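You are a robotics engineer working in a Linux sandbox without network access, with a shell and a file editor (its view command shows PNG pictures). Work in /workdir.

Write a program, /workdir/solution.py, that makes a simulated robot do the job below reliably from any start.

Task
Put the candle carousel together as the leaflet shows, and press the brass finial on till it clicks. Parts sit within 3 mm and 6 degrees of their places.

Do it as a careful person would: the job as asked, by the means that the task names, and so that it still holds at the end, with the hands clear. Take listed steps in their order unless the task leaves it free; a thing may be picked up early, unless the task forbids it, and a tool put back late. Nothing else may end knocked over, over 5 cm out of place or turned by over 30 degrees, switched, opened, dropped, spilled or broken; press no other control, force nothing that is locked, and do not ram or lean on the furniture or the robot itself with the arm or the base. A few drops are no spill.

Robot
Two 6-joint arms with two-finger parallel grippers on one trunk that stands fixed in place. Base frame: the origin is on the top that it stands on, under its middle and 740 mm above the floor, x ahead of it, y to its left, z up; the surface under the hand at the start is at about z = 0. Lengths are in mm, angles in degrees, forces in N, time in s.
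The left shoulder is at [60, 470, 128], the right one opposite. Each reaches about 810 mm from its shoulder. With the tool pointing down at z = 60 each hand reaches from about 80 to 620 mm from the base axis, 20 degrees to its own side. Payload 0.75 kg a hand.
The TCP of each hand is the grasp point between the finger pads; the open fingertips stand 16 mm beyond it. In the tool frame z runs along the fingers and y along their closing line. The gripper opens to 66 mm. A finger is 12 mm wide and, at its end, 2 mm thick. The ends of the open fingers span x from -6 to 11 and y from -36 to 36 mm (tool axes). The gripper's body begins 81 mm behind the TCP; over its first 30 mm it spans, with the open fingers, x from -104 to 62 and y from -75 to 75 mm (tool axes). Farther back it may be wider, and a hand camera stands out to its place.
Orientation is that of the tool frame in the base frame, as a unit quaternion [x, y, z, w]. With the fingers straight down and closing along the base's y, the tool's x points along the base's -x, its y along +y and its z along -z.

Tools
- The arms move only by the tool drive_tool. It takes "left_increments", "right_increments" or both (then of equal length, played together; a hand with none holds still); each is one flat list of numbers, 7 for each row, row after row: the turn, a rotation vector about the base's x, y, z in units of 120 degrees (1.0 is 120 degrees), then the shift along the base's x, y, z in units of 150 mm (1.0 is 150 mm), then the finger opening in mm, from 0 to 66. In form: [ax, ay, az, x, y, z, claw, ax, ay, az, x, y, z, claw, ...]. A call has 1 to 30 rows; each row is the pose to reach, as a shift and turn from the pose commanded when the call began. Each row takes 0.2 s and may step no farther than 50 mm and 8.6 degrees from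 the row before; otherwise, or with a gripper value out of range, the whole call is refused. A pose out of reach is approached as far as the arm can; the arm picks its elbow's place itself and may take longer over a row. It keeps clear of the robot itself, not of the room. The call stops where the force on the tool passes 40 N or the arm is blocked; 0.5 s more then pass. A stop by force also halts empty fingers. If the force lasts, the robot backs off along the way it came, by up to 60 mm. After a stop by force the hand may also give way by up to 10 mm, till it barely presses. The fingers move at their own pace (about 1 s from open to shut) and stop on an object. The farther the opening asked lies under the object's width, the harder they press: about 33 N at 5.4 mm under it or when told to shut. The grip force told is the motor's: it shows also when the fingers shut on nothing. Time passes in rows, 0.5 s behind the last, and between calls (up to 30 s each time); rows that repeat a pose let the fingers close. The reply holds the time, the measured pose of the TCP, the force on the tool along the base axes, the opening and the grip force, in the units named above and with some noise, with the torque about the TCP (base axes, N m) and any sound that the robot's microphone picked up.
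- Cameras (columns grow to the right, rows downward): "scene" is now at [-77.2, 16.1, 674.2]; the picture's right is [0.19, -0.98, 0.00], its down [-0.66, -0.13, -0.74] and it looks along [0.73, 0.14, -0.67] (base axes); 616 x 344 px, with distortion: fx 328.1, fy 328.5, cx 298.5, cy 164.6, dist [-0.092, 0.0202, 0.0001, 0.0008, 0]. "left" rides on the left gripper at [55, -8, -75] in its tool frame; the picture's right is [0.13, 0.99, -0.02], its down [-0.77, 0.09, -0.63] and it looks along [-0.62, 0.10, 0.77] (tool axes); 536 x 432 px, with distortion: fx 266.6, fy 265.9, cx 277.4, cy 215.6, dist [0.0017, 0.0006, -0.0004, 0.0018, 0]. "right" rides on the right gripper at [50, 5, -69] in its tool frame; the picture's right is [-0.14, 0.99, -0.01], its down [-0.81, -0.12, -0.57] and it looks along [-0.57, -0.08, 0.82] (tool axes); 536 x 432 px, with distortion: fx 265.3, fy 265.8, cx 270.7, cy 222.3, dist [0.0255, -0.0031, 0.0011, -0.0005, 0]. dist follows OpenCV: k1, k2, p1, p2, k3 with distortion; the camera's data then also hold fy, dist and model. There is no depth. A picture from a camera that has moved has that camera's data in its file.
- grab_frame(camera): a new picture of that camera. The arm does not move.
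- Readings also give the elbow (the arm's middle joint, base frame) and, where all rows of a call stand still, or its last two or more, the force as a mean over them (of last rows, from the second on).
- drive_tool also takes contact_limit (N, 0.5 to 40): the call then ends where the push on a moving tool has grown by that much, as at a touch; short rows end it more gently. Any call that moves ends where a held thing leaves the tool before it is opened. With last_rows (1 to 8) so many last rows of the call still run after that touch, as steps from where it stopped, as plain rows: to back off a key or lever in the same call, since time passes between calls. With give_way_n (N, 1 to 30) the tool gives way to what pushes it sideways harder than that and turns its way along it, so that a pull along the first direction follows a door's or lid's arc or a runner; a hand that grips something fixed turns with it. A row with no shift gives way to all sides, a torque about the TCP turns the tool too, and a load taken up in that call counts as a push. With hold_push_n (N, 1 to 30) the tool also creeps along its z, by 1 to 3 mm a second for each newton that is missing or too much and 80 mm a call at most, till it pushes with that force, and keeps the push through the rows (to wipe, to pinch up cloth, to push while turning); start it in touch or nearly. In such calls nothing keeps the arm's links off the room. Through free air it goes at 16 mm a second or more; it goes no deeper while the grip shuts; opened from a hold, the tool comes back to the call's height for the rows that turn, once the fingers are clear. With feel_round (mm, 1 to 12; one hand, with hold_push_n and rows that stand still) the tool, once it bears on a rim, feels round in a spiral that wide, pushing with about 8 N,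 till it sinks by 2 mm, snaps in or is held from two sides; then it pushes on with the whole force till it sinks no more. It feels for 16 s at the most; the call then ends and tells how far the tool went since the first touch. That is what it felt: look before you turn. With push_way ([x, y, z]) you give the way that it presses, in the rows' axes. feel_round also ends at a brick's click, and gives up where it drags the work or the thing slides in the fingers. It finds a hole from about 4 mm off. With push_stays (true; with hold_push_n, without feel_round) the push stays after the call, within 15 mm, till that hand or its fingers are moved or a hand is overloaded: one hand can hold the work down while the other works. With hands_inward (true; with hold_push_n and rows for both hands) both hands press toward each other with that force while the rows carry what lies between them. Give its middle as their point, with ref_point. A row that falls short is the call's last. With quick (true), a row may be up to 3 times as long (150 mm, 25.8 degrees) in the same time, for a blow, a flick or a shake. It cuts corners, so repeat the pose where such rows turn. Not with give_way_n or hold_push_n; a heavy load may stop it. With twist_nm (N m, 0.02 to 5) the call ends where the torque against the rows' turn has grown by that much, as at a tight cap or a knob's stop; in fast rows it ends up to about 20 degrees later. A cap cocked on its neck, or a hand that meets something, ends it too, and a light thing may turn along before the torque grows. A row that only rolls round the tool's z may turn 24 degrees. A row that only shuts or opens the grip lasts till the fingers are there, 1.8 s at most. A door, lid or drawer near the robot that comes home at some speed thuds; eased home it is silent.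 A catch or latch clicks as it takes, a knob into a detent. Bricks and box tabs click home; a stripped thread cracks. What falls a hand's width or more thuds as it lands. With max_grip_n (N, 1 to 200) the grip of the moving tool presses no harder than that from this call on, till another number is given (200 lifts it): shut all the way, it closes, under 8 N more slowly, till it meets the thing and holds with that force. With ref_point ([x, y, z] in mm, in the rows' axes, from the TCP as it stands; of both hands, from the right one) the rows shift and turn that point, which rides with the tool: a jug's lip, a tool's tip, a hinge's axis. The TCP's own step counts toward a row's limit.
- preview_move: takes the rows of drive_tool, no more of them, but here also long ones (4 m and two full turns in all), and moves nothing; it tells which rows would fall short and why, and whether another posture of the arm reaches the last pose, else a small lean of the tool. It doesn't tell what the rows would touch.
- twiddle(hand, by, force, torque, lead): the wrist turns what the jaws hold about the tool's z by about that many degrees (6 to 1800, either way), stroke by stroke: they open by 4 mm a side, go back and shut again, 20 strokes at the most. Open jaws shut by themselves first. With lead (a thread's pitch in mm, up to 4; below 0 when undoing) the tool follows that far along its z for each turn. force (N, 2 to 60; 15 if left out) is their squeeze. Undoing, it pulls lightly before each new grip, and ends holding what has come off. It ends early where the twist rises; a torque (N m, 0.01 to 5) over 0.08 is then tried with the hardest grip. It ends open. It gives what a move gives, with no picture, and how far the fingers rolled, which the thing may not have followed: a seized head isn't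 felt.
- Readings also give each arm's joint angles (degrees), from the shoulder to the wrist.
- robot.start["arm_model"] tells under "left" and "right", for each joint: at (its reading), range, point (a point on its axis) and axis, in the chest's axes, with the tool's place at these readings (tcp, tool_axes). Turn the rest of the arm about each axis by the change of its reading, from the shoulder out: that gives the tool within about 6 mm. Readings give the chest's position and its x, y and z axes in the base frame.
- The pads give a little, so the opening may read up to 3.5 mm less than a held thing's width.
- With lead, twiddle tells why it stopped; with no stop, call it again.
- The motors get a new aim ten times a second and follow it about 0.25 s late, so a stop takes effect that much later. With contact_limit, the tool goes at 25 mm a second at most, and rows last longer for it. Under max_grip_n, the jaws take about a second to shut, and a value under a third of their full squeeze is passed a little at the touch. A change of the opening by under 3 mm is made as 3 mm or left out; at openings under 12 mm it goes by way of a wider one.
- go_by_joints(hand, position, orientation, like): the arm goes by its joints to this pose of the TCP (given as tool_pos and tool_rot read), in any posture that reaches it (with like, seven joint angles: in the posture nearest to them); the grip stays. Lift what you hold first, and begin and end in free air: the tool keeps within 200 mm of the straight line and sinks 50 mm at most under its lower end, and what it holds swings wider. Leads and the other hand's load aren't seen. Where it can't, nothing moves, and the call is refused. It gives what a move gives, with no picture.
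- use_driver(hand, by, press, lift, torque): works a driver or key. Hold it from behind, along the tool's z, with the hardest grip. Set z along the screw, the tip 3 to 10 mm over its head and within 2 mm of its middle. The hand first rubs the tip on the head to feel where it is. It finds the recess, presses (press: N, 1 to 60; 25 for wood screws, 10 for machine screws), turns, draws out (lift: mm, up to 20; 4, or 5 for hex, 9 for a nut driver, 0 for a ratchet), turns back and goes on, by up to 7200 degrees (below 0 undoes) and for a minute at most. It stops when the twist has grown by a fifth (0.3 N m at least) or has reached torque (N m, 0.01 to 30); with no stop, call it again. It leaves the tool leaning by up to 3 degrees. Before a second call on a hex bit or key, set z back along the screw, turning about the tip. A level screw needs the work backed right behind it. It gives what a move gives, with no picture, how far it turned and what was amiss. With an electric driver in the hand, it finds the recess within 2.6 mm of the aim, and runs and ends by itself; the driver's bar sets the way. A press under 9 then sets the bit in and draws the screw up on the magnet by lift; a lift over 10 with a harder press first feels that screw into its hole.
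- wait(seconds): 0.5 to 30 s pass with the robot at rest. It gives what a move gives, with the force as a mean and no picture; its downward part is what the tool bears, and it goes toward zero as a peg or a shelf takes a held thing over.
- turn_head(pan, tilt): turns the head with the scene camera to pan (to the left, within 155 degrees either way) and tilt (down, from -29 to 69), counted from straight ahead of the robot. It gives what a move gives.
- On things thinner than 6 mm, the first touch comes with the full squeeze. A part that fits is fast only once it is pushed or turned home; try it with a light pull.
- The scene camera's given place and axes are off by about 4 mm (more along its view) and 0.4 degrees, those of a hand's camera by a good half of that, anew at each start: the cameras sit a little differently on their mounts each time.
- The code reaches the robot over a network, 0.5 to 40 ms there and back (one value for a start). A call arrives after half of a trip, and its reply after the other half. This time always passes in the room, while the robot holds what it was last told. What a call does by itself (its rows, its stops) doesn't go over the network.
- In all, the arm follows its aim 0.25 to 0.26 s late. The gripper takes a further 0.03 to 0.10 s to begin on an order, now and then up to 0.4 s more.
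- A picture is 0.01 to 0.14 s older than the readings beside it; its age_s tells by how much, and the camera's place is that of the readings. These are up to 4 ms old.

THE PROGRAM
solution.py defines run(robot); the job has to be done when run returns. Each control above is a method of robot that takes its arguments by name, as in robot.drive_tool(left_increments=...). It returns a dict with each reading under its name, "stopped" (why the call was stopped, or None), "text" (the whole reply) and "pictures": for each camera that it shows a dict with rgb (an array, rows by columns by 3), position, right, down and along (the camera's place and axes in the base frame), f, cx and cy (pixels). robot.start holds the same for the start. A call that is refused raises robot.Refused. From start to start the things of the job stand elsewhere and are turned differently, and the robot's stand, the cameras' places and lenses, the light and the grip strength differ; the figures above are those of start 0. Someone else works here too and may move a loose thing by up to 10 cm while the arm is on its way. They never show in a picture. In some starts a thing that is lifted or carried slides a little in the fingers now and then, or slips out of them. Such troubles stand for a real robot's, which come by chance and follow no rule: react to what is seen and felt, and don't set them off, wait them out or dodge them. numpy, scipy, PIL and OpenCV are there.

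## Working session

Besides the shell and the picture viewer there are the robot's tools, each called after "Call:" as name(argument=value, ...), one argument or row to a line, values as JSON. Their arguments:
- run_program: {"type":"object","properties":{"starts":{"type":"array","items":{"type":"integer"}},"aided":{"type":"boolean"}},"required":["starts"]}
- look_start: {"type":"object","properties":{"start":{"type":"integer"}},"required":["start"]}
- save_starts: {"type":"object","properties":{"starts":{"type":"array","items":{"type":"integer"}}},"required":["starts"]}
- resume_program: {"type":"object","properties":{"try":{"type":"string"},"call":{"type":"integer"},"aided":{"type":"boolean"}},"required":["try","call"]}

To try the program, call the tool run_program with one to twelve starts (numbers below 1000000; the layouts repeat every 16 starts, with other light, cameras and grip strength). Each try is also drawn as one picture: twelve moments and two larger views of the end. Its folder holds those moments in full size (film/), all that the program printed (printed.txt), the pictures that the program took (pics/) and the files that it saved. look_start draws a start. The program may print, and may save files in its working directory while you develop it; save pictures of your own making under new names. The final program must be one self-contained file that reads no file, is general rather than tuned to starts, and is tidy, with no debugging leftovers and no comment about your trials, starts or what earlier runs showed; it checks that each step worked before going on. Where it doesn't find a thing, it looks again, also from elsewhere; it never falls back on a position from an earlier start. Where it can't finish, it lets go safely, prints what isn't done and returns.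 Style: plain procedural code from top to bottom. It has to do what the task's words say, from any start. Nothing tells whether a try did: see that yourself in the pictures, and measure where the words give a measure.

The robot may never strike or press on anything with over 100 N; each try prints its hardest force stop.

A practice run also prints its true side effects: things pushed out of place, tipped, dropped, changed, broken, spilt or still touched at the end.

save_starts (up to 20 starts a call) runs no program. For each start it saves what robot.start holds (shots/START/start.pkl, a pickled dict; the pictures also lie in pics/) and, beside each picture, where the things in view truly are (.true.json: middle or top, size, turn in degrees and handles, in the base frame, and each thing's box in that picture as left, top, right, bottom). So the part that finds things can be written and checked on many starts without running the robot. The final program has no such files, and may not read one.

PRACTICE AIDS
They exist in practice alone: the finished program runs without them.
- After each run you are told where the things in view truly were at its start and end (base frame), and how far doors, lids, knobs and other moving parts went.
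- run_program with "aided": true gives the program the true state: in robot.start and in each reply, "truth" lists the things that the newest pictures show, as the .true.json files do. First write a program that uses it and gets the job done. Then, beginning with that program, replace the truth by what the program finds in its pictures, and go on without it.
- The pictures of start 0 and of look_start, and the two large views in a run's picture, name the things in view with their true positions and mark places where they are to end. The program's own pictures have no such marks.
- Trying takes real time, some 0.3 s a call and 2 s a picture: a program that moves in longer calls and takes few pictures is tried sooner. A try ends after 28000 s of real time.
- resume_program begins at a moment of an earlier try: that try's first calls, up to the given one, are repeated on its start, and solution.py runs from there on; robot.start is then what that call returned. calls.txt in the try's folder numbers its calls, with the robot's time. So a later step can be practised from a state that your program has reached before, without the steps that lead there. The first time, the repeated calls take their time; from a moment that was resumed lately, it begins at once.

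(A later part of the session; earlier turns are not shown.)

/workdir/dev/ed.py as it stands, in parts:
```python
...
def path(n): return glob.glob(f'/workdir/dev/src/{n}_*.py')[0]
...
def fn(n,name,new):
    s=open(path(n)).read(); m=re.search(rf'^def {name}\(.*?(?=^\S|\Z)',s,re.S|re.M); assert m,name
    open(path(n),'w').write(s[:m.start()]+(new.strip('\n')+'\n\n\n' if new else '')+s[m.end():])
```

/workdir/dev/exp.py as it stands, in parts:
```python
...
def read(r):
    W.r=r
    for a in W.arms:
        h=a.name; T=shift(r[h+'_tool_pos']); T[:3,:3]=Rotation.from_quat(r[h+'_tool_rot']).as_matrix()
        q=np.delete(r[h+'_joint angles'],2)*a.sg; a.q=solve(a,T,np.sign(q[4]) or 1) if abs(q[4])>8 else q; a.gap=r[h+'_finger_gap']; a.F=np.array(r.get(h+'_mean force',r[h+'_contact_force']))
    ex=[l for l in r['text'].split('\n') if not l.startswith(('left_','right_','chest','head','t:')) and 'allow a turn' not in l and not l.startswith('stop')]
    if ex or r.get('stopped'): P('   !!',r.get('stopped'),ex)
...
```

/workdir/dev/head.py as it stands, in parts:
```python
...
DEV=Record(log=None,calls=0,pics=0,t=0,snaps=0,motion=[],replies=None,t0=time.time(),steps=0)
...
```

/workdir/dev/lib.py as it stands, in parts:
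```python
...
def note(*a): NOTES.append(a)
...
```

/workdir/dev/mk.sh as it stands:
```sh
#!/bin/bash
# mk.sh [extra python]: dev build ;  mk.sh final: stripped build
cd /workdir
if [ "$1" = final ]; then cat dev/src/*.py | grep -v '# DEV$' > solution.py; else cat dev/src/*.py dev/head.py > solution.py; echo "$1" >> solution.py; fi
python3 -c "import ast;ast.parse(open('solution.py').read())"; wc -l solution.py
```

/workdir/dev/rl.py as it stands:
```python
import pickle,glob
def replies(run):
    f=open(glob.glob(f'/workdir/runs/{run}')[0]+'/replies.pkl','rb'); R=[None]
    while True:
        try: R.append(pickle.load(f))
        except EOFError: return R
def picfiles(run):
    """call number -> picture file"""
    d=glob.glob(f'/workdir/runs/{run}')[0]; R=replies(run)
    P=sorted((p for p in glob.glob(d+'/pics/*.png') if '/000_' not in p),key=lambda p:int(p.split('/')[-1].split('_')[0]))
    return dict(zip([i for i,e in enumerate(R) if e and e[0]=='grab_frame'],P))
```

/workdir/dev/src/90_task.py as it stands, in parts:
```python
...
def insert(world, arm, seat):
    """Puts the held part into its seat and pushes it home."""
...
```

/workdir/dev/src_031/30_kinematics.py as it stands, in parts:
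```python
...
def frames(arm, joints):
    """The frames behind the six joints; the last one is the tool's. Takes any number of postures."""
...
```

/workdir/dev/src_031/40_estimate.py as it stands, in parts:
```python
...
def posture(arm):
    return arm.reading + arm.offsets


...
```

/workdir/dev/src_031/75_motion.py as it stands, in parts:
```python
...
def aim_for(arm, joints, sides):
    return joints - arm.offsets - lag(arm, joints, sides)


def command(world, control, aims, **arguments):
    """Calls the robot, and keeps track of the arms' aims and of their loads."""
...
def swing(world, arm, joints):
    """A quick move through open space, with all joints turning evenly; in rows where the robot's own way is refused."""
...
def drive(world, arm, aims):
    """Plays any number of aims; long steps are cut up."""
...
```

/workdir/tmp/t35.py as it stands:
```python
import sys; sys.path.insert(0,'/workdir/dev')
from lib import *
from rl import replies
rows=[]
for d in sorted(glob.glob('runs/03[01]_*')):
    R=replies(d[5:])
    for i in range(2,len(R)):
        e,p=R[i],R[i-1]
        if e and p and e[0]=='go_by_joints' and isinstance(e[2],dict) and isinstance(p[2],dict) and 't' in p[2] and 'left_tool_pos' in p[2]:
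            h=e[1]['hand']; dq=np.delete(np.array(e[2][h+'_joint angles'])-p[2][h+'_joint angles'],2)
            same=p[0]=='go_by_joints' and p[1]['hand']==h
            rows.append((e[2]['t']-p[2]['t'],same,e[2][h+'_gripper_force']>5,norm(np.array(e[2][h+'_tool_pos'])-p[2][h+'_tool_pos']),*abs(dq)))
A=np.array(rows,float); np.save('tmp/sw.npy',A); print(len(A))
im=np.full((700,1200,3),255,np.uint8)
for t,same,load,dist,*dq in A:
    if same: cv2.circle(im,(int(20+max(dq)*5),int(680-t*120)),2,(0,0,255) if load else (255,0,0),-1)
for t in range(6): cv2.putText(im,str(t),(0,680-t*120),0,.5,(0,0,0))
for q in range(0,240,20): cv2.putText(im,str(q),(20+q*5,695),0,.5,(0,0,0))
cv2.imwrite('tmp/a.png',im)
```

View /workdir/tmp/a.png

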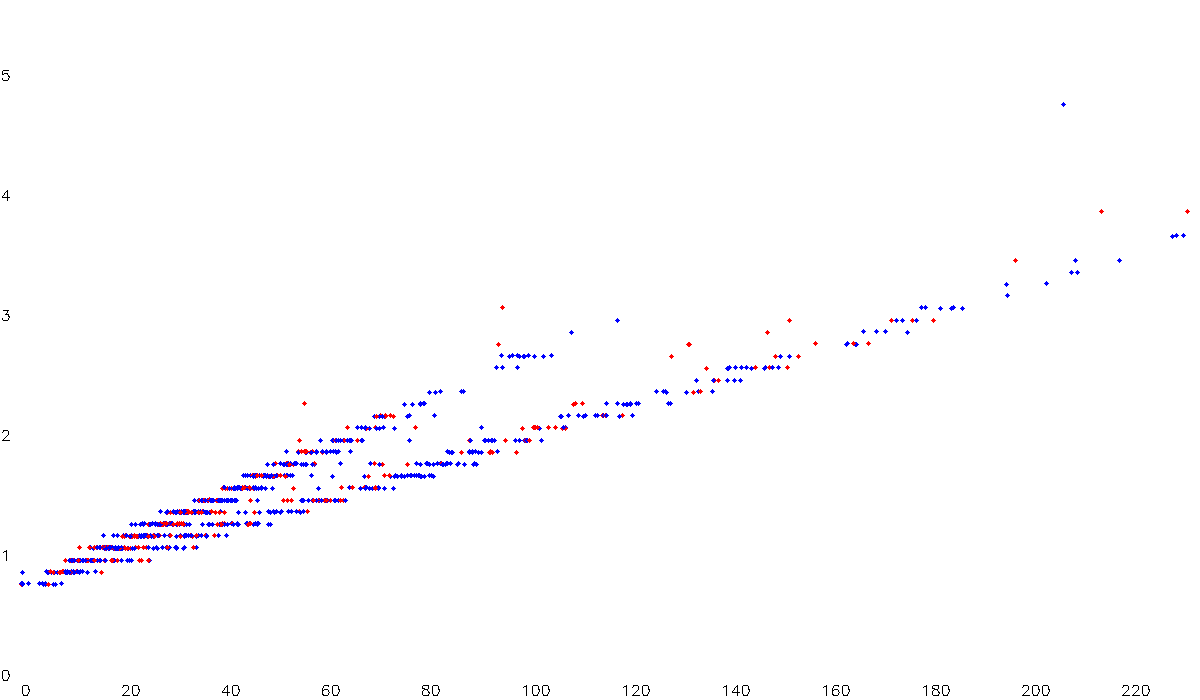

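```bash
cd /workdir; bash dev/mk.sh final; python3 - <<'E'
import numpy as np
np.set_printoptions(precision=1,suppress=True,linewidth=200)
A=np.load('/workdir/tmp/sw.npy'); A=A[A[:,1]>0]
dq=A[:,4:]
pred=0.75+np.maximum(dq[:,:3].max(1)/50,dq[:,3:].max(1)/80)
ex=A[:,0]-pred
for load in (0,1):
    m=A[:,2]==load; print(load,m.sum(),np.histogram(ex[m],[-1,-.1,0,.12,.2,.3,.5,1,5])[0])
for a,e in zip(A,ex):
    if e>0.17: print(a,round(e,2))
E
grep -c "REFUSED swing" runs/03[01]_start*/log.txt | tr '\n' ' '
```

```text
2275 solution.py
0 714 [ 17 272 233  48  54  69  20   1]
1 322 [  6 132 110  27  23  18   5   1]
[  2.    1.    0.  224.5  33.5   5.8  27.4  53.   62.7   4. ] 0.47
[  1.8   1.    1.  328.2  14.3  22.7  21.2  53.3   9.    0.1] 0.38
[  2.1   1.    1.  376.8  44.5  39.9  56.8  22.7   2.9  65.5] 0.21
[ 2.2  1.   0.  92.7 29.6 11.9  8.7 74.5 31.2 77.9] 0.48
[  3.9   1.    1.   96.1   0.4  17.7   8.9  16.1   0.2 233.4] 0.23
[  1.7   1.    0.  167.6   9.4  26.6   9.6  50.8   1.6   0.3] 0.31
[  1.8   1.    1.  188.7   2.1  22.1  20.5  53.6   0.    0.3] 0.38
[  4.    1.    1.  122.6  15.4  21.5  17.9  37.1   1.3 245.9] 0.18
[ 1.3  1.   0.  81.9 12.9  9.  17.   0.1 29.4  0.1] 0.18
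[ 1.3  1.   1.  53.8 10.5  1.7  0.8 29.1  0.5  6.2] 0.19
[  1.4   1.    0.  175.2   7.3  17.8   8.6   0.2  33.    0.3] 0.24
[ 1.5  1.   0.  38.5 11.9  3.  19.3 43.   2.4  0.1] 0.21
[ 1.5  1.   0.  73.1 19.1  6.4 22.3 40.9  0.2  0.7] 0.24
[ 2.3  1.   0.  90.  30.8 12.9 41.1 80.8  3.3  0.5] 0.54
[  3.5   1.    1.  267.1   0.9  29.8  73.8  50.8  27.5 199. ] 0.26
[ 1.7  1.   0.  34.4 15.1  7.5 18.9 49.4  7.8  2.4] 0.33
[  2.    1.    0.  114.    7.1   6.6  28.8   8.9  66.3   0. ] 0.42
[  1.6   1.    1.  288.1  27.4  12.    7.9  25.9  46.2   0.3] 0.27
[ 1.9  1.   0.  62.3 32.6 11.3  6.3 63.6 24.7 36.3] 0.36
[  2.9   1.    1.  109.7   1.4  18.9  27.3   0.    0.5 149.4] 0.28
[  1.4   1.    0.  124.3   9.2   5.8  22.8  32.6   3.7   0.3] 0.19
[  1.9   1.    1.  183.6   0.5   4.1   8.6   0.9  55.6  42.9] 0.46
[ 2.2  1.   0.  61.  30.1 17.7 41.6 70.9 27.9  2.6] 0.56
[  2.2   1.    1.  221.9  15.2  15.5   3.2   0.2  23.   72.1] 0.55
[ 1.4  1.   0.  56.8 18.1  3.5 17.5 33.4  3.6 28.6] 0.23
[ 2.4  1.   0.  67.8 27.3  1.6 29.  84.2  2.3  2.7] 0.6
[ 1.4  1.   0.  40.7 17.5  0.6 10.7 34.5  2.7 28.9] 0.22
[ 1.8  1.   0.  56.1  8.6  7.3 11.9 52.7  1.7  3.3] 0.39
[  1.3   1.    0.  151.1   3.9  13.8   8.2   0.3  28.2  10.9] 0.2
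[ 2.2  1.   0.  96.2 36.9 13.9 10.3 74.6  0.9 45.7] 0.52
[ 1.7  1.   0.  27.9 15.2  3.1  6.1 47.4  1.3 25.3] 0.36
[  1.7   1.    0.  279.9  28.4  12.1   3.7  37.4  49.5   0.7] 0.33
[  1.5   1.    0.  102.6  17.2  12.8  14.3  40.3   6.8  19. ] 0.25
[  1.7   1.    0.  157.6  12.7  31.8  25.6  47.1   0.4   0.6] 0.31
[  1.5   1.    0.  149.2   0.3   8.    7.7  40.9   3.9   0.2] 0.24
[  1.7   1.    0.  164.7   3.2   3.5  12.2  47.2   2.2   0.5] 0.36
[ 1.2  1.   0.  84.1  0.2 11.1  5.5 21.3  0.4 13.5] 0.18
[  1.6   1.    0.  104.7  21.    5.3  10.5  45.4  24.1  10.7] 0.28
[  1.4   1.    0.  107.9  14.9  10.    9.7  33.    0.1  19.8] 0.24
[ 1.5  1.   0.  97.1  0.6  0.6 16.3 40.6 25.9  0.4] 0.24
[ 1.4  1.   0.  99.5 17.5  4.6 10.  30.   5.4  2.2] 0.27
[ 1.7  1.   0.  76.7 18.2 13.5 17.8 50.1 11.8 30.3] 0.32
[  1.3   1.    1.  151.8   9.4   8.9   1.    9.2  28.3   4.7] 0.2
[ 1.4  1.   0.  91.2  0.3 14.9  8.2  5.5 34.8  0.2] 0.22
[ 1.9  1.   0.  86.7  0.8  9.8  1.9 62.7  8.6  0.3] 0.37
[  1.9   1.    1.  269.   26.2  14.4   8.    0.2  60.5  32.7] 0.39
[ 2.1  1.   0.  58.5 22.7  2.8  1.6 69.8  0.3 52.1] 0.48
[  1.8   1.    0.  197.9  12.7  18.1  20.3  54.1  29.6   7.6] 0.37
[  2.2   1.    1.  108.   11.9   2.6  13.7  74.6  27.9  28.5] 0.52
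[ 1.5  1.   0.  35.1  3.   8.2 27.8 27.8 38.1  0.4] 0.19
[  1.5   1.    1.  136.9   0.5  11.5  10.3  39.3   9.   22.2] 0.26
[ 2.1  1.   0.  93.8 23.4  3.6 29.2 68.2  0.4 53.5] 0.5
[  2.8   1.    1.  172.   52.6   4.5  18.3  69.2   1.  133.6] 0.38
[  2.    1.    0.  120.2  39.3   1.8   0.6  66.3  26.5  77.9] 0.28
[  2.6   1.    0.  339.6   9.    3.5  30.8  96.4  25.    0.9] 0.65
[  1.2   1.    0.  165.    0.2  13.4   4.9   0.3  22.4  19.8] 0.17
[  2.    1.    0.  347.   18.9  13.2   1.7   0.   66.1  15.8] 0.42
[ 1.6  1.   0.  41.5 15.5 28.  24.6 29.7 43.5  0.3] 0.29
[  1.3   1.    1.  188.    8.5   1.5   2.8  28.8  18.1   0.4] 0.19
[  1.6   1.    1.  217.4   2.7  26.3  30.8  41.6   0.3   0.2] 0.23
[  1.3   1.    0.  232.3  18.3   4.    0.8  27.   19.1   0.3] 0.18
[  1.5   1.    1.  184.2  11.9   4.1   5.6   0.4  37.6   0.4] 0.28
[  2.9   1.    0.   68.9  45.7  13.5  10.  110.2   9.2  52.3] 0.77
[  2.2   1.    1.  374.6  54.9   3.7  35.4  49.8  33.8  73.1] 0.35
[ 2.1  1.   0.  99.2  0.5 26.9 38.5  7.5 69.  53.3] 0.49
[ 1.8  1.   1.  85.1  0.4 12.6 28.   4.2 54.1 35.5] 0.37
[  1.7   1.    0.  236.8  32.1  16.4   9.3   0.5  46.7   3.3] 0.31
[  1.4   1.    1.  151.8  12.   10.9   6.8   0.1  29.2  11.7] 0.28
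[ 1.6  1.   0.  81.7  2.1 18.1 27.5  0.2 45.1  8.1] 0.29
[  1.4   1.    1.  133.2  22.9  11.4  10.8  30.7   0.    8.6] 0.19
[ 1.9  1.   0.  42.1 22.3  0.9 16.6 59.2  0.6  0.1] 0.41
[  1.4   1.    0.  180.7  16.5   9.3  11.3   0.2  32.5  33.5] 0.23
[  1.8   1.    1.  223.9   0.3  27.4  29.5  51.1   2.7   0.3] 0.41
[  1.6   1.    0.  145.4   0.2   7.2   2.4  45.8   0.8   0.4] 0.28
[  2.4   1.    0.  111.5  39.6   4.1   9.5  88.3   9.4  53.4] 0.55
[  1.2   1.    1.  104.8   3.7   9.9   3.5   0.7  20.6   8. ] 0.19
[  2.2   1.    0.  196.   20.9  30.6  17.3  71.9  49.4  44. ] 0.55
[  1.9   1.    0.  136.2   7.1  12.9  21.7  59.2   4.6  35.9] 0.41
[  4.8   1.    0.   40.9   0.   10.7   2.6 208.7  91.9  30.2] 1.44
[  1.7   1.    0.  103.5   1.1   1.1   5.3  54.4   0.5   2. ] 0.27
[ 1.7  1.   0.  73.4 26.9 12.7  4.6 49.2 40.6 18.7] 0.33
[  2.6   1.    0.  100.3   6.6   1.8  41.   95.2  16.3  14.3] 0.66
[ 1.6  1.   0.  79.1 15.9  4.4  4.6 41.9 19.3  0.2] 0.33
[ 1.9  1.   0.  50.8  6.2  3.7 26.1 55.6 31.7 44.2] 0.45
[  1.3   1.    0.  121.7   0.1   3.6  18.    0.   27.5  12.1] 0.19
[ 1.3  1.   0.  71.  10.3  3.4  7.2 27.   0.4  1.3] 0.21
[  1.5   1.    0.  255.9   9.1  21.6   2.6  40.8   0.1   0.1] 0.24
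[ 1.3  1.   0.  64.2  1.7 14.4 17.8  9.5 28.7  8.6] 0.19
[ 1.5  1.   0.  83.5  7.4  6.1 26.7  3.8 40.   0.2] 0.22
[  1.5   1.    0.  117.3  11.6  12.   11.3   5.3  37.4   0.3] 0.28
[ 1.9  1.   0.  49.4 23.   1.  17.3 63.1  8.8 22. ] 0.36
[  1.7   1.    0.  255.3   6.1  13.    2.8  45.    4.5   0.4] 0.39
[ 1.7  1.   0.  36.3 17.7  0.5  8.  46.   0.1  0.3] 0.38
[  1.4   1.    0.  132.6   8.9  12.6   5.1  38.1  13.6  22.1] 0.17
[  3.    1.    0.  110.7  38.2   1.4  31.  119.5   5.4   0.2] 0.76
[  2.7   1.    0.  111.   40.8   8.1  33.  102.8  23.3   0.8] 0.66
[  2.    1.    1.  226.7   0.1  13.2   3.3   0.   65.4   0. ] 0.43
[  3.1   1.    1.  227.4  29.6  21.2  38.8  96.4  32.8  32.1] 1.15
[ 1.9  1.   0.  84.5 27.9  7.2 10.9 60.5  1.7 31.7] 0.39
[ 1.6  1.   0.  73.2 17.7  7.8  4.4 48.3 12.6  0.3] 0.25
[ 2.   1.   0.  77.5 12.3  5.5 29.6 66.1  1.   1.1] 0.42
[ 2.6  1.   0.  89.3 26.7 12.7 40.  99.5  4.  81.1] 0.61
[ 1.8  1.   0.  36.1 16.7  6.   8.  58.4  1.8 16.7] 0.32
[ 1.4  1.   0.  40.   8.3  4.6  7.4 34.9  0.6  0.4] 0.21
[  2.1   1.    0.  170.   14.1   6.7   4.9  71.9  13.1  35.2] 0.45
[  1.5   1.    0.  111.5  17.5   4.3  14.2  25.   39.5   0.4] 0.26
[ 1.4  1.   0.   6.  10.7  5.9  1.7 33.5  5.1  9.3] 0.23
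[  1.7   1.    0.  152.   30.2  14.2  31.8  47.8  30.8  44.7] 0.31
[ 1.4  1.   0.  12.3  9.8  3.3  6.9 35.2  0.4 18.3] 0.21
[  1.9   1.    1.  384.9  39.9  23.6   1.5   0.1  57.   51.6] 0.35
[  2.1   1.    0.  221.7  28.9   6.2  18.3   0.4  69.7  92.3] 0.2
[  2.    1.    1.  337.8  50.2   2.6   3.4  44.1  64.8   2.5] 0.25
[ 1.5  1.   0.  77.1  8.3  4.  22.1  0.3 38.4  2.3] 0.27
[ 2.1  1.   0.  52.7 19.   3.7  4.2 72.6 20.8 60. ] 0.44
[  1.4   1.    0.  138.9   0.    8.   11.3   8.6  37.9   1.1] 0.18
[ 1.5  1.   0.  89.5 20.  13.6  2.2 38.5 16.5  8.3] 0.27
[ 1.6  1.   0.  36.1 13.2  2.9  4.9 40.6  0.2 37.8] 0.34
[  1.7   1.    1.  301.   27.    3.1  10.3   3.8  51.5   0.8] 0.31
[ 1.4  1.   0.  97.1  2.3  7.2  1.2 37.3  0.4 25.4] 0.18
[  1.8   1.    0.  220.1  11.   43.3   8.3  58.2   0.6  64.1] 0.18
[  1.7   1.    1.  197.5   5.2   5.7   7.4  45.3  12.9  46.5] 0.37
[  1.8   1.    0.  110.8  26.8  24.9  15.3  55.2  22.2   7. ] 0.36
[ 1.6  1.   0.  34.9 18.8  4.2  3.9 45.8 14.7 21.6] 0.28
[  2.2   1.    1.  245.8   1.4  18.1  10.3  71.2   3.3   0.3] 0.56
[ 1.5  1.   0.  47.1  5.9  8.9  2.8 35.7  2.   0.2] 0.3
[  2.    1.    0.  158.4  33.7  19.9  12.7  60.    1.8   0.8] 0.5
[  1.8   1.    0.  193.2  17.3  23.2  21.5  55.    3.1  56.3] 0.35
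[ 1.6  1.   0.  57.1 18.4  8.6  3.4 42.8 22.1 16.3] 0.32
[ 2.   1.   0.  74.7 21.   2.3 37.3 68.3 16.5  0.4] 0.4
[  1.4   1.    1.  138.5   4.1   3.8   5.2   5.7  38.2   6.4] 0.17
[ 1.4  1.   1.  53.7 11.7 10.   7.9 32.3  4.3  0.2] 0.25
[  1.4   1.    0.  300.7  23.5  10.7  19.6   3.8  35.1   0. ] 0.18
[  1.4   1.    0.  155.7  21.    3.3   2.7   0.2  31.3   0.6] 0.23
[  1.7   1.    0.  191.9   8.2   6.4  12.8  34.3  48.7  26.8] 0.34
[ 1.8  1.   0.  11.8 14.1 15.9  7.6 57.1 22.3  0.8] 0.34
[  1.4   1.    1.  176.8   4.7  10.5   1.1  33.5  25.1   0.3] 0.23
[  1.8   1.    0.  123.9  13.8  12.7   3.2  52.8  17.5  16.2] 0.39
[ 1.4  1.   0.  93.5  2.3  7.9 13.4 32.8  0.2 23.7] 0.24
[ 1.5  1.   0.  68.4 14.5  1.5 11.6 41.4  0.1  4.5] 0.23
[ 1.7  1.   0.  49.3 19.3  9.   3.5 51.3 13.1 45.4] 0.31
[  2.    1.    0.  300.1  50.6  13.4  25.7  66.2   0.6   0.7] 0.24
[  2.3   1.    0.  109.5  21.3   6.2   8.7  80.    0.5  42.4] 0.55
[  2.8   1.    1.  323.4  46.8  28.9  21.   34.8   0.5 133.8] 0.38
[ 1.9  1.   0.  51.  22.2  9.   0.9 63.6 14.5 66.1] 0.32
[ 1.2  1.   0.  18.4  7.7  4.5  1.1 18.7  1.2  0.3] 0.22
[ 1.8  1.   0.  93.1 28.3 11.3 14.2 49.4  8.8 39.6] 0.43
[ 2.1  1.   0.  88.1 25.3  8.7 19.2 74.8  8.2 70. ] 0.41
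[ 2.   1.   0.  97.1 32.  13.  35.4 68.4 32.6  8.9] 0.4
[ 1.8  1.   0.  59.3 14.7  3.8 13.2 54.  20.4  8.1] 0.37
[  1.5   1.    0.  176.3  12.6   1.6  10.    0.5  39.7   0.2] 0.25
[  1.5   1.    0.  233.3   7.8   0.1  10.4  38.3  23.6   7.5] 0.27
[  2.4   1.    0.  123.5  39.4  20.2   7.1  81.9   0.3  73.2] 0.63
[ 1.4  1.   0.  89.5  8.8  7.2  5.4  6.2 36.   3.6] 0.2
[ 1.5  1.   1.  41.7 21.   7.9  3.2 37.   0.7 23.7] 0.29
[  3.    1.    1.  119.3   0.2  15.7  24.5  15.8   0.1 153.8] 0.33
[  1.6   1.    1.  186.3   8.3   1.5   0.3   0.4  45.    9.8] 0.29
[  1.8   1.    0.  124.9  25.4  15.7   3.5  54.8   0.6   0.3] 0.37
[ 1.4  1.   0.  54.   1.5 10.   2.1 29.5  1.8 19.1] 0.28
[ 1.7  1.   0.  88.6 21.6  1.6  6.1 47.  29.6  5.2] 0.36
[ 1.3  1.   0.  87.3 13.1  9.4  4.8 17.3 28.  10.9] 0.2
[ 2.   1.   0.  79.1  0.1  2.5  9.2 64.1  0.3 18.8] 0.45
[  2.7   1.    0.  325.9   0.3  54.7  67.2  96.3  17.7   0.6] 0.61
[ 2.4  1.   0.  61.7  6.   0.8 18.5 83.   0.3  2.3] 0.61
[ 1.3  1.   0.  17.1 11.3  2.1  3.3 28.1  2.5  2.1] 0.2
[ 1.7  1.   0.  43.2 14.6  1.7 11.9 48.7  0.5 26.1] 0.34
[ 1.5  1.   0.  76.6 12.9 13.6 17.2 36.4  0.5  0.3] 0.29
[ 2.2  1.   0.  71.7 34.8  8.6  3.7 74.8  0.9 82.8] 0.42
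[  1.5   1.    1.  105.4  10.8   7.2   1.5  33.    7.2  42.5] 0.22
[ 2.1  1.   0.  51.  23.9 11.   2.7 71.3  0.2  0.3] 0.46
[  4.5   1.    1.   76.6   6.7   5.9   2.9  35.7   7.5 252. ] 0.6
[ 1.8  1.   0.  86.1  3.9  6.3  4.  54.   0.4 70. ] 0.18
[  1.4   1.    0.  123.4  12.9   4.5  10.8  16.1  35.1  10.2] 0.21
[ 1.6  1.   0.  28.7 10.3  6.  17.3 50.4 17.3  4.1] 0.22
[  1.7   1.    0.  115.6  29.1   7.9  31.2  49.9  21.4  24.8] 0.33
[  2.1   1.    0.  203.   41.9   5.6   4.4  67.5   6.6  53.8] 0.51
[  1.5   1.    0.  157.3   4.    6.2   2.7  36.5  10.8   0.4] 0.29
[  1.5   1.    1.  297.1  25.7  10.7   1.3   2.8  36.6  11.4] 0.24
[  1.6   1.    1.  154.5   0.1  12.3   7.7   0.8  41.    0.1] 0.34
[  1.9   1.    1.  164.1   8.2  14.7   0.6  57.2   3.2   0.1] 0.44
[  1.4   1.    0.  153.9  20.5   4.6  14.4   1.6  31.    0.6] 0.24
[  2.2   1.    0.  120.3  36.4   6.9  14.7  72.5   3.4  12.7] 0.54
[  1.5   1.    0.  231.6  12.7  17.2   3.8   1.5  34.9   1.4] 0.31
[ 2.   1.   0.  11.  12.8  3.9 11.9 65.9 14.9  0.6] 0.43
[  1.5   1.    0.  203.3   2.8   7.5   8.6  42.3  20.1   0.8] 0.22
[  1.4   1.    0.  152.8  16.3  15.5   3.1  36.6   0.4   0.4] 0.19
[ 1.9  1.   0.  29.4 22.2  6.7  1.1 58.2  0.6 63.4] 0.36
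[  1.7   1.    0.  300.3  22.3  10.9  26.    2.6  44.7   3.5] 0.39
[  1.5   1.    0.  178.9   8.8  14.7   5.5  19.4  38.6   0.4] 0.27
[  2.3   1.    1.  225.9  29.2  12.6   6.4  47.7  57.   55.2] 0.84
[  1.5   1.    0.  115.4  27.7   4.1   0.5  38.7  17.1   3.9] 0.2
[  1.4   1.    1.  188.    0.   19.8  14.3   0.3  33.6   8.4] 0.23
[  1.8   1.    0.  185.8  13.7  38.2  25.3  54.1   0.1  11.3] 0.29
[  2.3   1.    0.  142.1  61.8   1.3  18.4  76.8   0.4   0.6] 0.31
[  1.3   1.    0.  189.4   5.5  14.2   6.2   0.6  26.    0.5] 0.22
[  1.3   1.    1.  150.    6.2  12.6   1.8   4.1  27.9   2. ] 0.2
[ 1.3  1.   0.  26.2  6.   5.6  2.5 27.8  0.1  0.5] 0.2
[ 1.4  1.   1.  90.9  3.1  3.4 21.3  5.1 34.3 32.1] 0.22
[  1.4   1.    0.  180.6   0.1  22.3   9.3   0.1  32.3   0. ] 0.2
[  1.4   1.    0.  145.    5.   10.2   5.3  29.3  14.7   0.5] 0.28
[  1.6   1.    1.  194.6   0.5  23.3  31.1  40.5   1.   25.3] 0.23
[  1.6   1.    1.  229.7   0.1  21.7   3.4   0.1  45.8  15.3] 0.28
[ 1.6  1.   0.  64.  15.  22.4 21.1 26.8 43.9  0.6] 0.3
[  2.7   1.    1.  255.9  18.9   6.8  18.    0.6  64.4 130.2] 0.32
[ 1.5  1.   1.  66.1  9.9  8.1  1.3 37.4 14.3  7.9] 0.28
[  2.2   1.    0.  103.9  33.1  10.6  11.2  77.4  10.4   0.3] 0.48
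[  1.5   1.    0.  252.3  15.1   3.7  20.7  28.   40.2   0.2] 0.25
[  1.6   1.    0.  103.7  12.6  11.3   2.   42.9   0.6   0.3] 0.31
[ 1.7  1.   0.  57.4  0.1  6.3 15.9 50.3  9.4 16.1] 0.32
[ 2.   1.   0.  81.8 19.   8.8 42.7 65.5 29.4  8.3] 0.4
[ 2.1  1.   0.  42.5 20.3 12.6  5.1 69.2  2.4  0.4] 0.49
[ 1.8  1.   0.  24.3 12.9  0.9 11.6 50.6  0.4  0.7] 0.42
[  2.3   1.    0.  110.6  22.5   8.4   3.9  80.1   1.5  26.6] 0.55
[  1.4   1.    0.  119.    0.6   3.4   1.8  31.4   0.6   0.4] 0.26
[  3.9   1.    1.  277.   24.1  43.2  59.8   0.2   4.1 216.3] 0.45
[  1.4   1.    1.  209.5  21.8  13.7   1.1   3.5  36.2   0.1] 0.2
[  1.4   1.    1.  117.4   0.2  11.1   0.2  32.   16.1  17.6] 0.25
[ 1.9  1.   0.  63.6 13.6  8.8  3.1 61.3  4.6  3.5] 0.38
[ 2.   1.   0.  80.5  7.5  9.8 44.4 64.1 49.1  0.1] 0.36
runs/030_start148/log.txt:1 runs/030_start149/log.txt:7 runs/030_start150/log.txt:1 runs/030_start151/log.txt:0 runs/030_start155/log.txt:2 runs/030_start157/log.txt:2 runs/030_start160/log.txt:1 runs/030_start172/log.txt:3 runs/031_start163/log.txt:3 runs/031_start164/log.txt:2 runs/031_start165/log.txt:1 runs/031_start168/log.txt:1 runs/031_start170/log.txt:1 runs/031_start171/log.txt:1 runs/031_start176/log.txt:3 runs/031_start188/log.txt:2 
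```

```bash
cd /workdir && python3 - <<'E'
import numpy as np
np.set_printoptions(precision=1,suppress=True,linewidth=200)
A=np.load('/workdir/tmp/sw.npy'); A=A[A[:,1]>0]
dq=A[:,4:]
ex=A[:,0]-(0.72+np.maximum(dq[:,:5].max(1)/51,dq[:,5]/78))
for load in (0,1):
    m=A[:,2]==load; print(load,m.sum(),np.histogram(ex[m],[-1,-.1,0,.1,.2,.3,.5,1,5])[0])
for a,e in list(zip(A[ex>.15],ex[ex>.15]))[:20]: print(a.round(1),round(e,2))
E
```

```text
0 714 [  1 317 381  15   0   0   0   0]
1 322 [  0 109 180  19   4   8   2   0]
[  2.1   1.    1.  376.8  44.5  39.9  56.8  22.7   2.9  65.5] 0.27
[  3.9   1.    1.   96.1   0.4  17.7   8.9  16.1   0.2 233.4] 0.19
[  2.3   1.    1.  111.   10.8   3.9  25.9  24.3   0.9 110.6] 0.16
[  3.5   1.    1.  267.1   0.9  29.8  73.8  50.8  27.5 199. ] 0.23
[  2.8   1.    1.  498.9   0.4  31.7  95.6  68.9   0.3  81.8] 0.21
[  2.9   1.    1.  109.7   1.4  18.9  27.3   0.    0.5 149.4] 0.26
[  2.2   1.    1.  221.9  15.2  15.5   3.2   0.2  23.   72.1] 0.56
[  2.8   1.    1.  172.   52.6   4.5  18.3  69.2   1.  133.6] 0.37
[  2.2   1.    1.  374.6  54.9   3.7  35.4  49.8  33.8  73.1] 0.4
[  1.8   1.    1.  277.3  45.6   6.7  12.5   5.7  46.7  54.7] 0.16
[  3.1   1.    1.  227.4  29.6  21.2  38.8  96.4  32.8  32.1] 0.49
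[  2.3   1.    1.  292.4  26.9   1.6  18.3   0.6  33.4 111. ] 0.16
[  2.8   1.    1.  323.4  46.8  28.9  21.   34.8   0.5 133.8] 0.36
[  2.    1.    1.  504.2  55.8  50.8  38.2   4.4  33.7   5.2] 0.19
[  3.    1.    1.  119.3   0.2  15.7  24.5  15.8   0.1 153.8] 0.31
[  4.5   1.    1.   76.6   6.7   5.9   2.9  35.7   7.5 252. ] 0.55
[ 1.8  1.   1.  58.6  6.9 11.7 16.9 15.6 35.8 72.5] 0.15
[ 1.2  1.   0.  96.3  0.1 16.8 14.8  2.5  0.3  0.5] 0.15
[  2.3   1.    1.  225.9  29.2  12.6   6.4  47.7  57.   55.2] 0.46
[  2.7   1.    1.  255.9  18.9   6.8  18.    0.6  64.4 130.2] 0.31
```

```bash
cd /workdir && python3 - <<'E'
import glob,re,numpy as np
np.set_printoptions(precision=1,suppress=True,linewidth=200)
V=lambda s:[np.array(x.split(),float) for x in re.findall(r'\[([^\]]*)\]',s)]
n=0;errs=[]
for f in sorted(glob.glob('runs/02[2-9]_*/log.txt')+glob.glob('runs/03*/log.txt')):
    L=open(f).read().split('\n')
    for i,l in enumerate(L):
        if 'REFUSED swing' in l:
            a,b=V(l); n+=1
            nx=L[i+1]
            if ' swing ' in nx and 'err' in nx:
                e=V(nx)[1]; errs.append(e)
                if a[4]*b[4]<0 or min(abs(a[4]),abs(b[4]))<12 or abs(e).max()>2: print(f[5:17],a,b,e)
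            else: print(f[5:17],a,b,'->',nx[:150])
print(n,np.abs(errs).mean(0),np.abs(errs).max(0))
E
python3 - <<'E'
import sys; sys.path.insert(0,'/workdir/dev')
import glob,numpy as np
from rl import replies
import os; os.chdir('/workdir')
n=c=s=0;tot=0
for d in sorted(glob.glob('runs/03[01]_*')):
    R=replies(d[5:]); last=None
    for e in R:
        if e and isinstance(e[2],dict) and 'left_tool_pos' in e[2]:
            if e[0]=='go_by_joints' and last is not None:
                h=e[1]['hand']
                if e[2][h+'_gripper_force']>5:
                    a,b=np.array(last[h+'_joint angles']),np.array(e[2][h+'_joint angles']); n+=1; c+=a[5]*b[5]<0; s+=min(abs(a[5]),abs(b[5]))<10; tot+=abs(a-b).max()
            last=e[2]
print('loaded swings',n,'crossing',c,'near',s,'deg/run',tot/16)
E
```

```text
023_start120 [-10.   6. 132. 131. -65.  -2.] [-20.  10.  68.  77.  57.  -0.] [-0.  -0.1  0.2 -0.1 -0.1  0.3]
023_start123 [-24.  30.  79.  -0.  72. -35.] [-17.  21.  76.  -0. -38. -52.] [-0.1 -0.2  0.2 -0.3  0.5  0.3]
023_start126 [-60.   6.  96.   7.  61. -23.] [ -60.   15.  106. -117.  -82.  -16.] [-0.1 -0.   0.   0.3 -0.1 -0.1]
023_start126 [ -34.   15.  130. -118.  -83.    7.] [  0. -29. 108.   0.  81.   0.] [ 0.  -0.1  0.  -0.2  0.2  0.1]
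024_start128 [ -2.  20.  67. 148. -76.   8.] [-16.  24.  50.  -0.  56.   8.] [-0.1  0.3  0.1  0.3 -0.4 -0.4]
025_start136 [ -15.  -18.  147.  -18.   43. -141.] [-55.  11. 116.  15. -15. -12.] [-0.1  0.1  0.  -0.2 -0.   0.2]
025_start138 [-48.  19.  89.   2.  61. -14.] [-48.  32. 106.  32. -47. -32.] [-0.2 -0.1  0.1 -0.1 -0.1  0. ]
025_start138 [-35.  62.  37.   8.  27.  43.] [  -7.   19.   31.    5.   72. -121.] -> #1162   text ['stops so far: 1, the hardest at 40 N']
025_start138 [-14.  33.  79.  -5.  33.   4.] [  1.  17. 123.  68. -27. -45.] -> #1555   text ['stops so far: 1, the hardest at 40 N']
025_start139 [ 77. -50. 114.  -0.  83.   8.] [ 77. -56. 157. -19.  95. 151.] -> #141   text ["right hand out of reach, approached as far as the arm can: row 19 (row 19: the arm would meet the robot's body; short by 4.0 mm and 2.0 
025_start140 [   4.    4.  123.    1.   54. -127.] [  4. -13. 138. -65. -73.  33.] [-0.1  0.1  0.1  0.2 -0.2 -0.5]
026_start152 [-25.  34.  74.   8.  44. -10.] [-18.  25. 104. -92. -18. 113.] [-0.  -0.1  0.  -0.8  0.   1. ]
029_start129 [ 63. -27. 143. -34.  55. 110.] [ 75. -19. 150. -23.  72. 134.] -> #338   text ["right hand out of reach, approached as far as the arm can: row 8 (row 8: the arm would meet the robot's body; short by 6.0 mm and 2.0 de
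029_start129 [ 66. -31. 133. -27.  77.  78.] [ 87. -10. 149. -27.  77. 149.] -> #408   text ["right hand out of reach, approached as far as the arm can: row 21 (row 21: the arm would meet the robot's body; short by 7.0 mm and 2.0 
029_start134 [ 43.  -4. 117.  13.  16. 147.] [ 47.   2. 122.  -5. -13.   6.] [ 0.1 -0.2  0.1 -0.2  0.2  0.2]
029_start134 [ 11.  -2. 152. 122. -67.   6.] [-47.  -5. 119.  -9.   8.   6.] [ 0.1 -0.2  0.1 -1.2 -0.   0.8]
030_start149 [  9.  44.  44.  42.  95. 157.] [-52.  -2. 111.  41.  90. -98.] -> #1460   text ['stops so far: 1, the hardest at 40 N']
030_start149 [-99.  38.  37.  16.  90. -74.] [-103.   45.   37.   42.   63. -145.] -> #1743   text ["left hand out of reach, approached as far as the arm can: row 8 (row 8: the arm would meet the robot's body; short by 7.0 mm and 4.0 de
030_start149 [-103.  -27.   96.   35.   84.    0.] [-102.   42.   35.   35.   84. -122.] -> #1762   text ['stops so far: 1, the hardest at 40 N']
030_start149 [-102.  -33.  102.   33.   79.  -42.] [-103.   37.   51.   33.   58. -115.] -> #1777   text ["left hand out of reach, approached as far as the arm can: row 21 (row 21: the arm would meet the robot's body; short by 5.0 mm and 1.0 
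030_start149 [-98.  19.  76.  30.  66. -94.] [-98.  10.  85.   0.  66. -56.] -> #1826   text ["left hand out of reach, approached as far as the arm can: row 4 (row 4: the arm would meet the robot's body; short by 6.0 mm and 2.0 de
030_start149 [ -98.   27.   59.   25.   65. -100.] [-102.   39.   51.   45.   64. -108.] -> #1861   text ["left hand out of reach, approached as far as the arm can: row 5 (row 5: the arm would meet the robot's body; short by 7.0 mm and 2.0 de
030_start149 [103.  -3.  55.   0.  78. -29.] [ 103.   23.   61.    0.   78. -144.] -> #2107   text ['stops so far: 1, the hardest at 40 N']
030_start160 [-30.  51.  48.   3.  43. -63.] [-31.   9. 149. -32. -77. -13.] [-0.1  0.5  0.   0.2 -0.1 -0.5]
030_start172 [-36.  18.  99.  -5.  45. -18.] [-24.  12. 131. -53. -73.  11.] [ 0.1 -0.1 -0.   0.2 -0.  -0.3]
031_start168 [ -4.   1. 104. 147. -70.   4.] [-55.  25.  58.   1.  79.   3.] [-0.1 -0.5  1.1  0.1 -0.9 -0.2]
031_start170 [-32.  60.  39.  -8.  28.  56.] [-26.  12. 115.  78. -32.  49.] [ 0.1  0.1 -0.  -0.5 -0.1  0.3]
031_start188 [-23.  16.  99.  57.  46. -20.] [  2.  11. 121.  58. -40. -42.] [-0.   0.1 -0.2  0.1  0.1  0.2]
97 [0.1 0.2 0.3 0.2 0.2 0.2] [0.6 1.  1.4 1.2 1.2 1. ]
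loaded swings 791 crossing 0 near 0 deg/run 2851.3749999999964
```

```bash
cd /workdir && cat dev/ed.py && python3 - <<'E'
import sys; sys.path.insert(0,'dev')
from ed import *
fn(75,'swing','''def swing(world, arm, joints):
    """A move through open space with all joints turning evenly. Loads go in rows, as the robot might take them its own way."""
    aim = aim_for(arm, joints, np.sign(joints - posture(arm)))
    tool = frames(arm, aim)[-1]
    note("swing", arm.name, joints.round(), bool(arm.load))  # DEV
    if not arm.load:
        with suppress(world.robot.Refused):
            command(world, world.robot.go_by_joints, [(arm, aim)], hand=arm.name, position=tool[:3, 3].tolist(),
                    orientation=Rotation.from_matrix(tool[:3, :3]).as_quat().tolist(), like=np.insert(aim * arm.signs, 2, 0).tolist())
            return
    drive(world, arm, np.linspace(arm.aim, aim, int(abs(aim - arm.aim).max() / 3) + 2)[1:])
    note("rows", bool(arm.load), "err", posture(arm) - joints)  # DEV
''')
E
sed -n '/^def swing/,/^def play/p' dev/src/75_motion.py; bash dev/mk.sh ""; cp -r dev/src dev/src_033
```

```text
# tiny editing helpers: sub(file, old, new) ; fn(file, name, newtext) replaces a top-level function
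import glob,re
def path(n): return glob.glob(f'/workdir/dev/src/{n}_*.py')[0]
def sub(n,old,new):
    s=open(path(n)).read(); assert s.count(old)==1,(s.count(old),old); open(path(n),'w').write(s.replace(old,new))
def fn(n,name,new):
    s=open(path(n)).read(); m=re.search(rf'^def {name}\(.*?(?=^\S|\Z)',s,re.S|re.M); assert m,name
    open(path(n),'w').write(s[:m.start()]+(new.strip('\n')+'\n\n\n' if new else '')+s[m.end():])
def swing(world, arm, joints):
    """A move through open space with all joints turning evenly. Loads go in rows, as the robot might take them its own way."""
    aim = aim_for(arm, joints, np.sign(joints - posture(arm)))
    tool = frames(arm, aim)[-1]
    note("swing", arm.name, joints.round(), bool(arm.load))  # DEV
    if not arm.load:
        with suppress(world.robot.Refused):
            command(world, world.robot.go_by_joints, [(arm, aim)], hand=arm.name, position=tool[:3, 3].tolist(),
                    orientation=Rotation.from_matrix(tool[:3, :3]).as_quat().tolist(), like=np.insert(aim * arm.signs, 2, 0).tolist())
            return
    drive(world, arm, np.linspace(arm.aim, aim, int(abs(aim - arm.aim).max() / 3) + 2)[1:])
    note("rows", bool(arm.load), "err", posture(arm) - joints)  # DEV


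def play(world, tracks):
2371 solution.py
```

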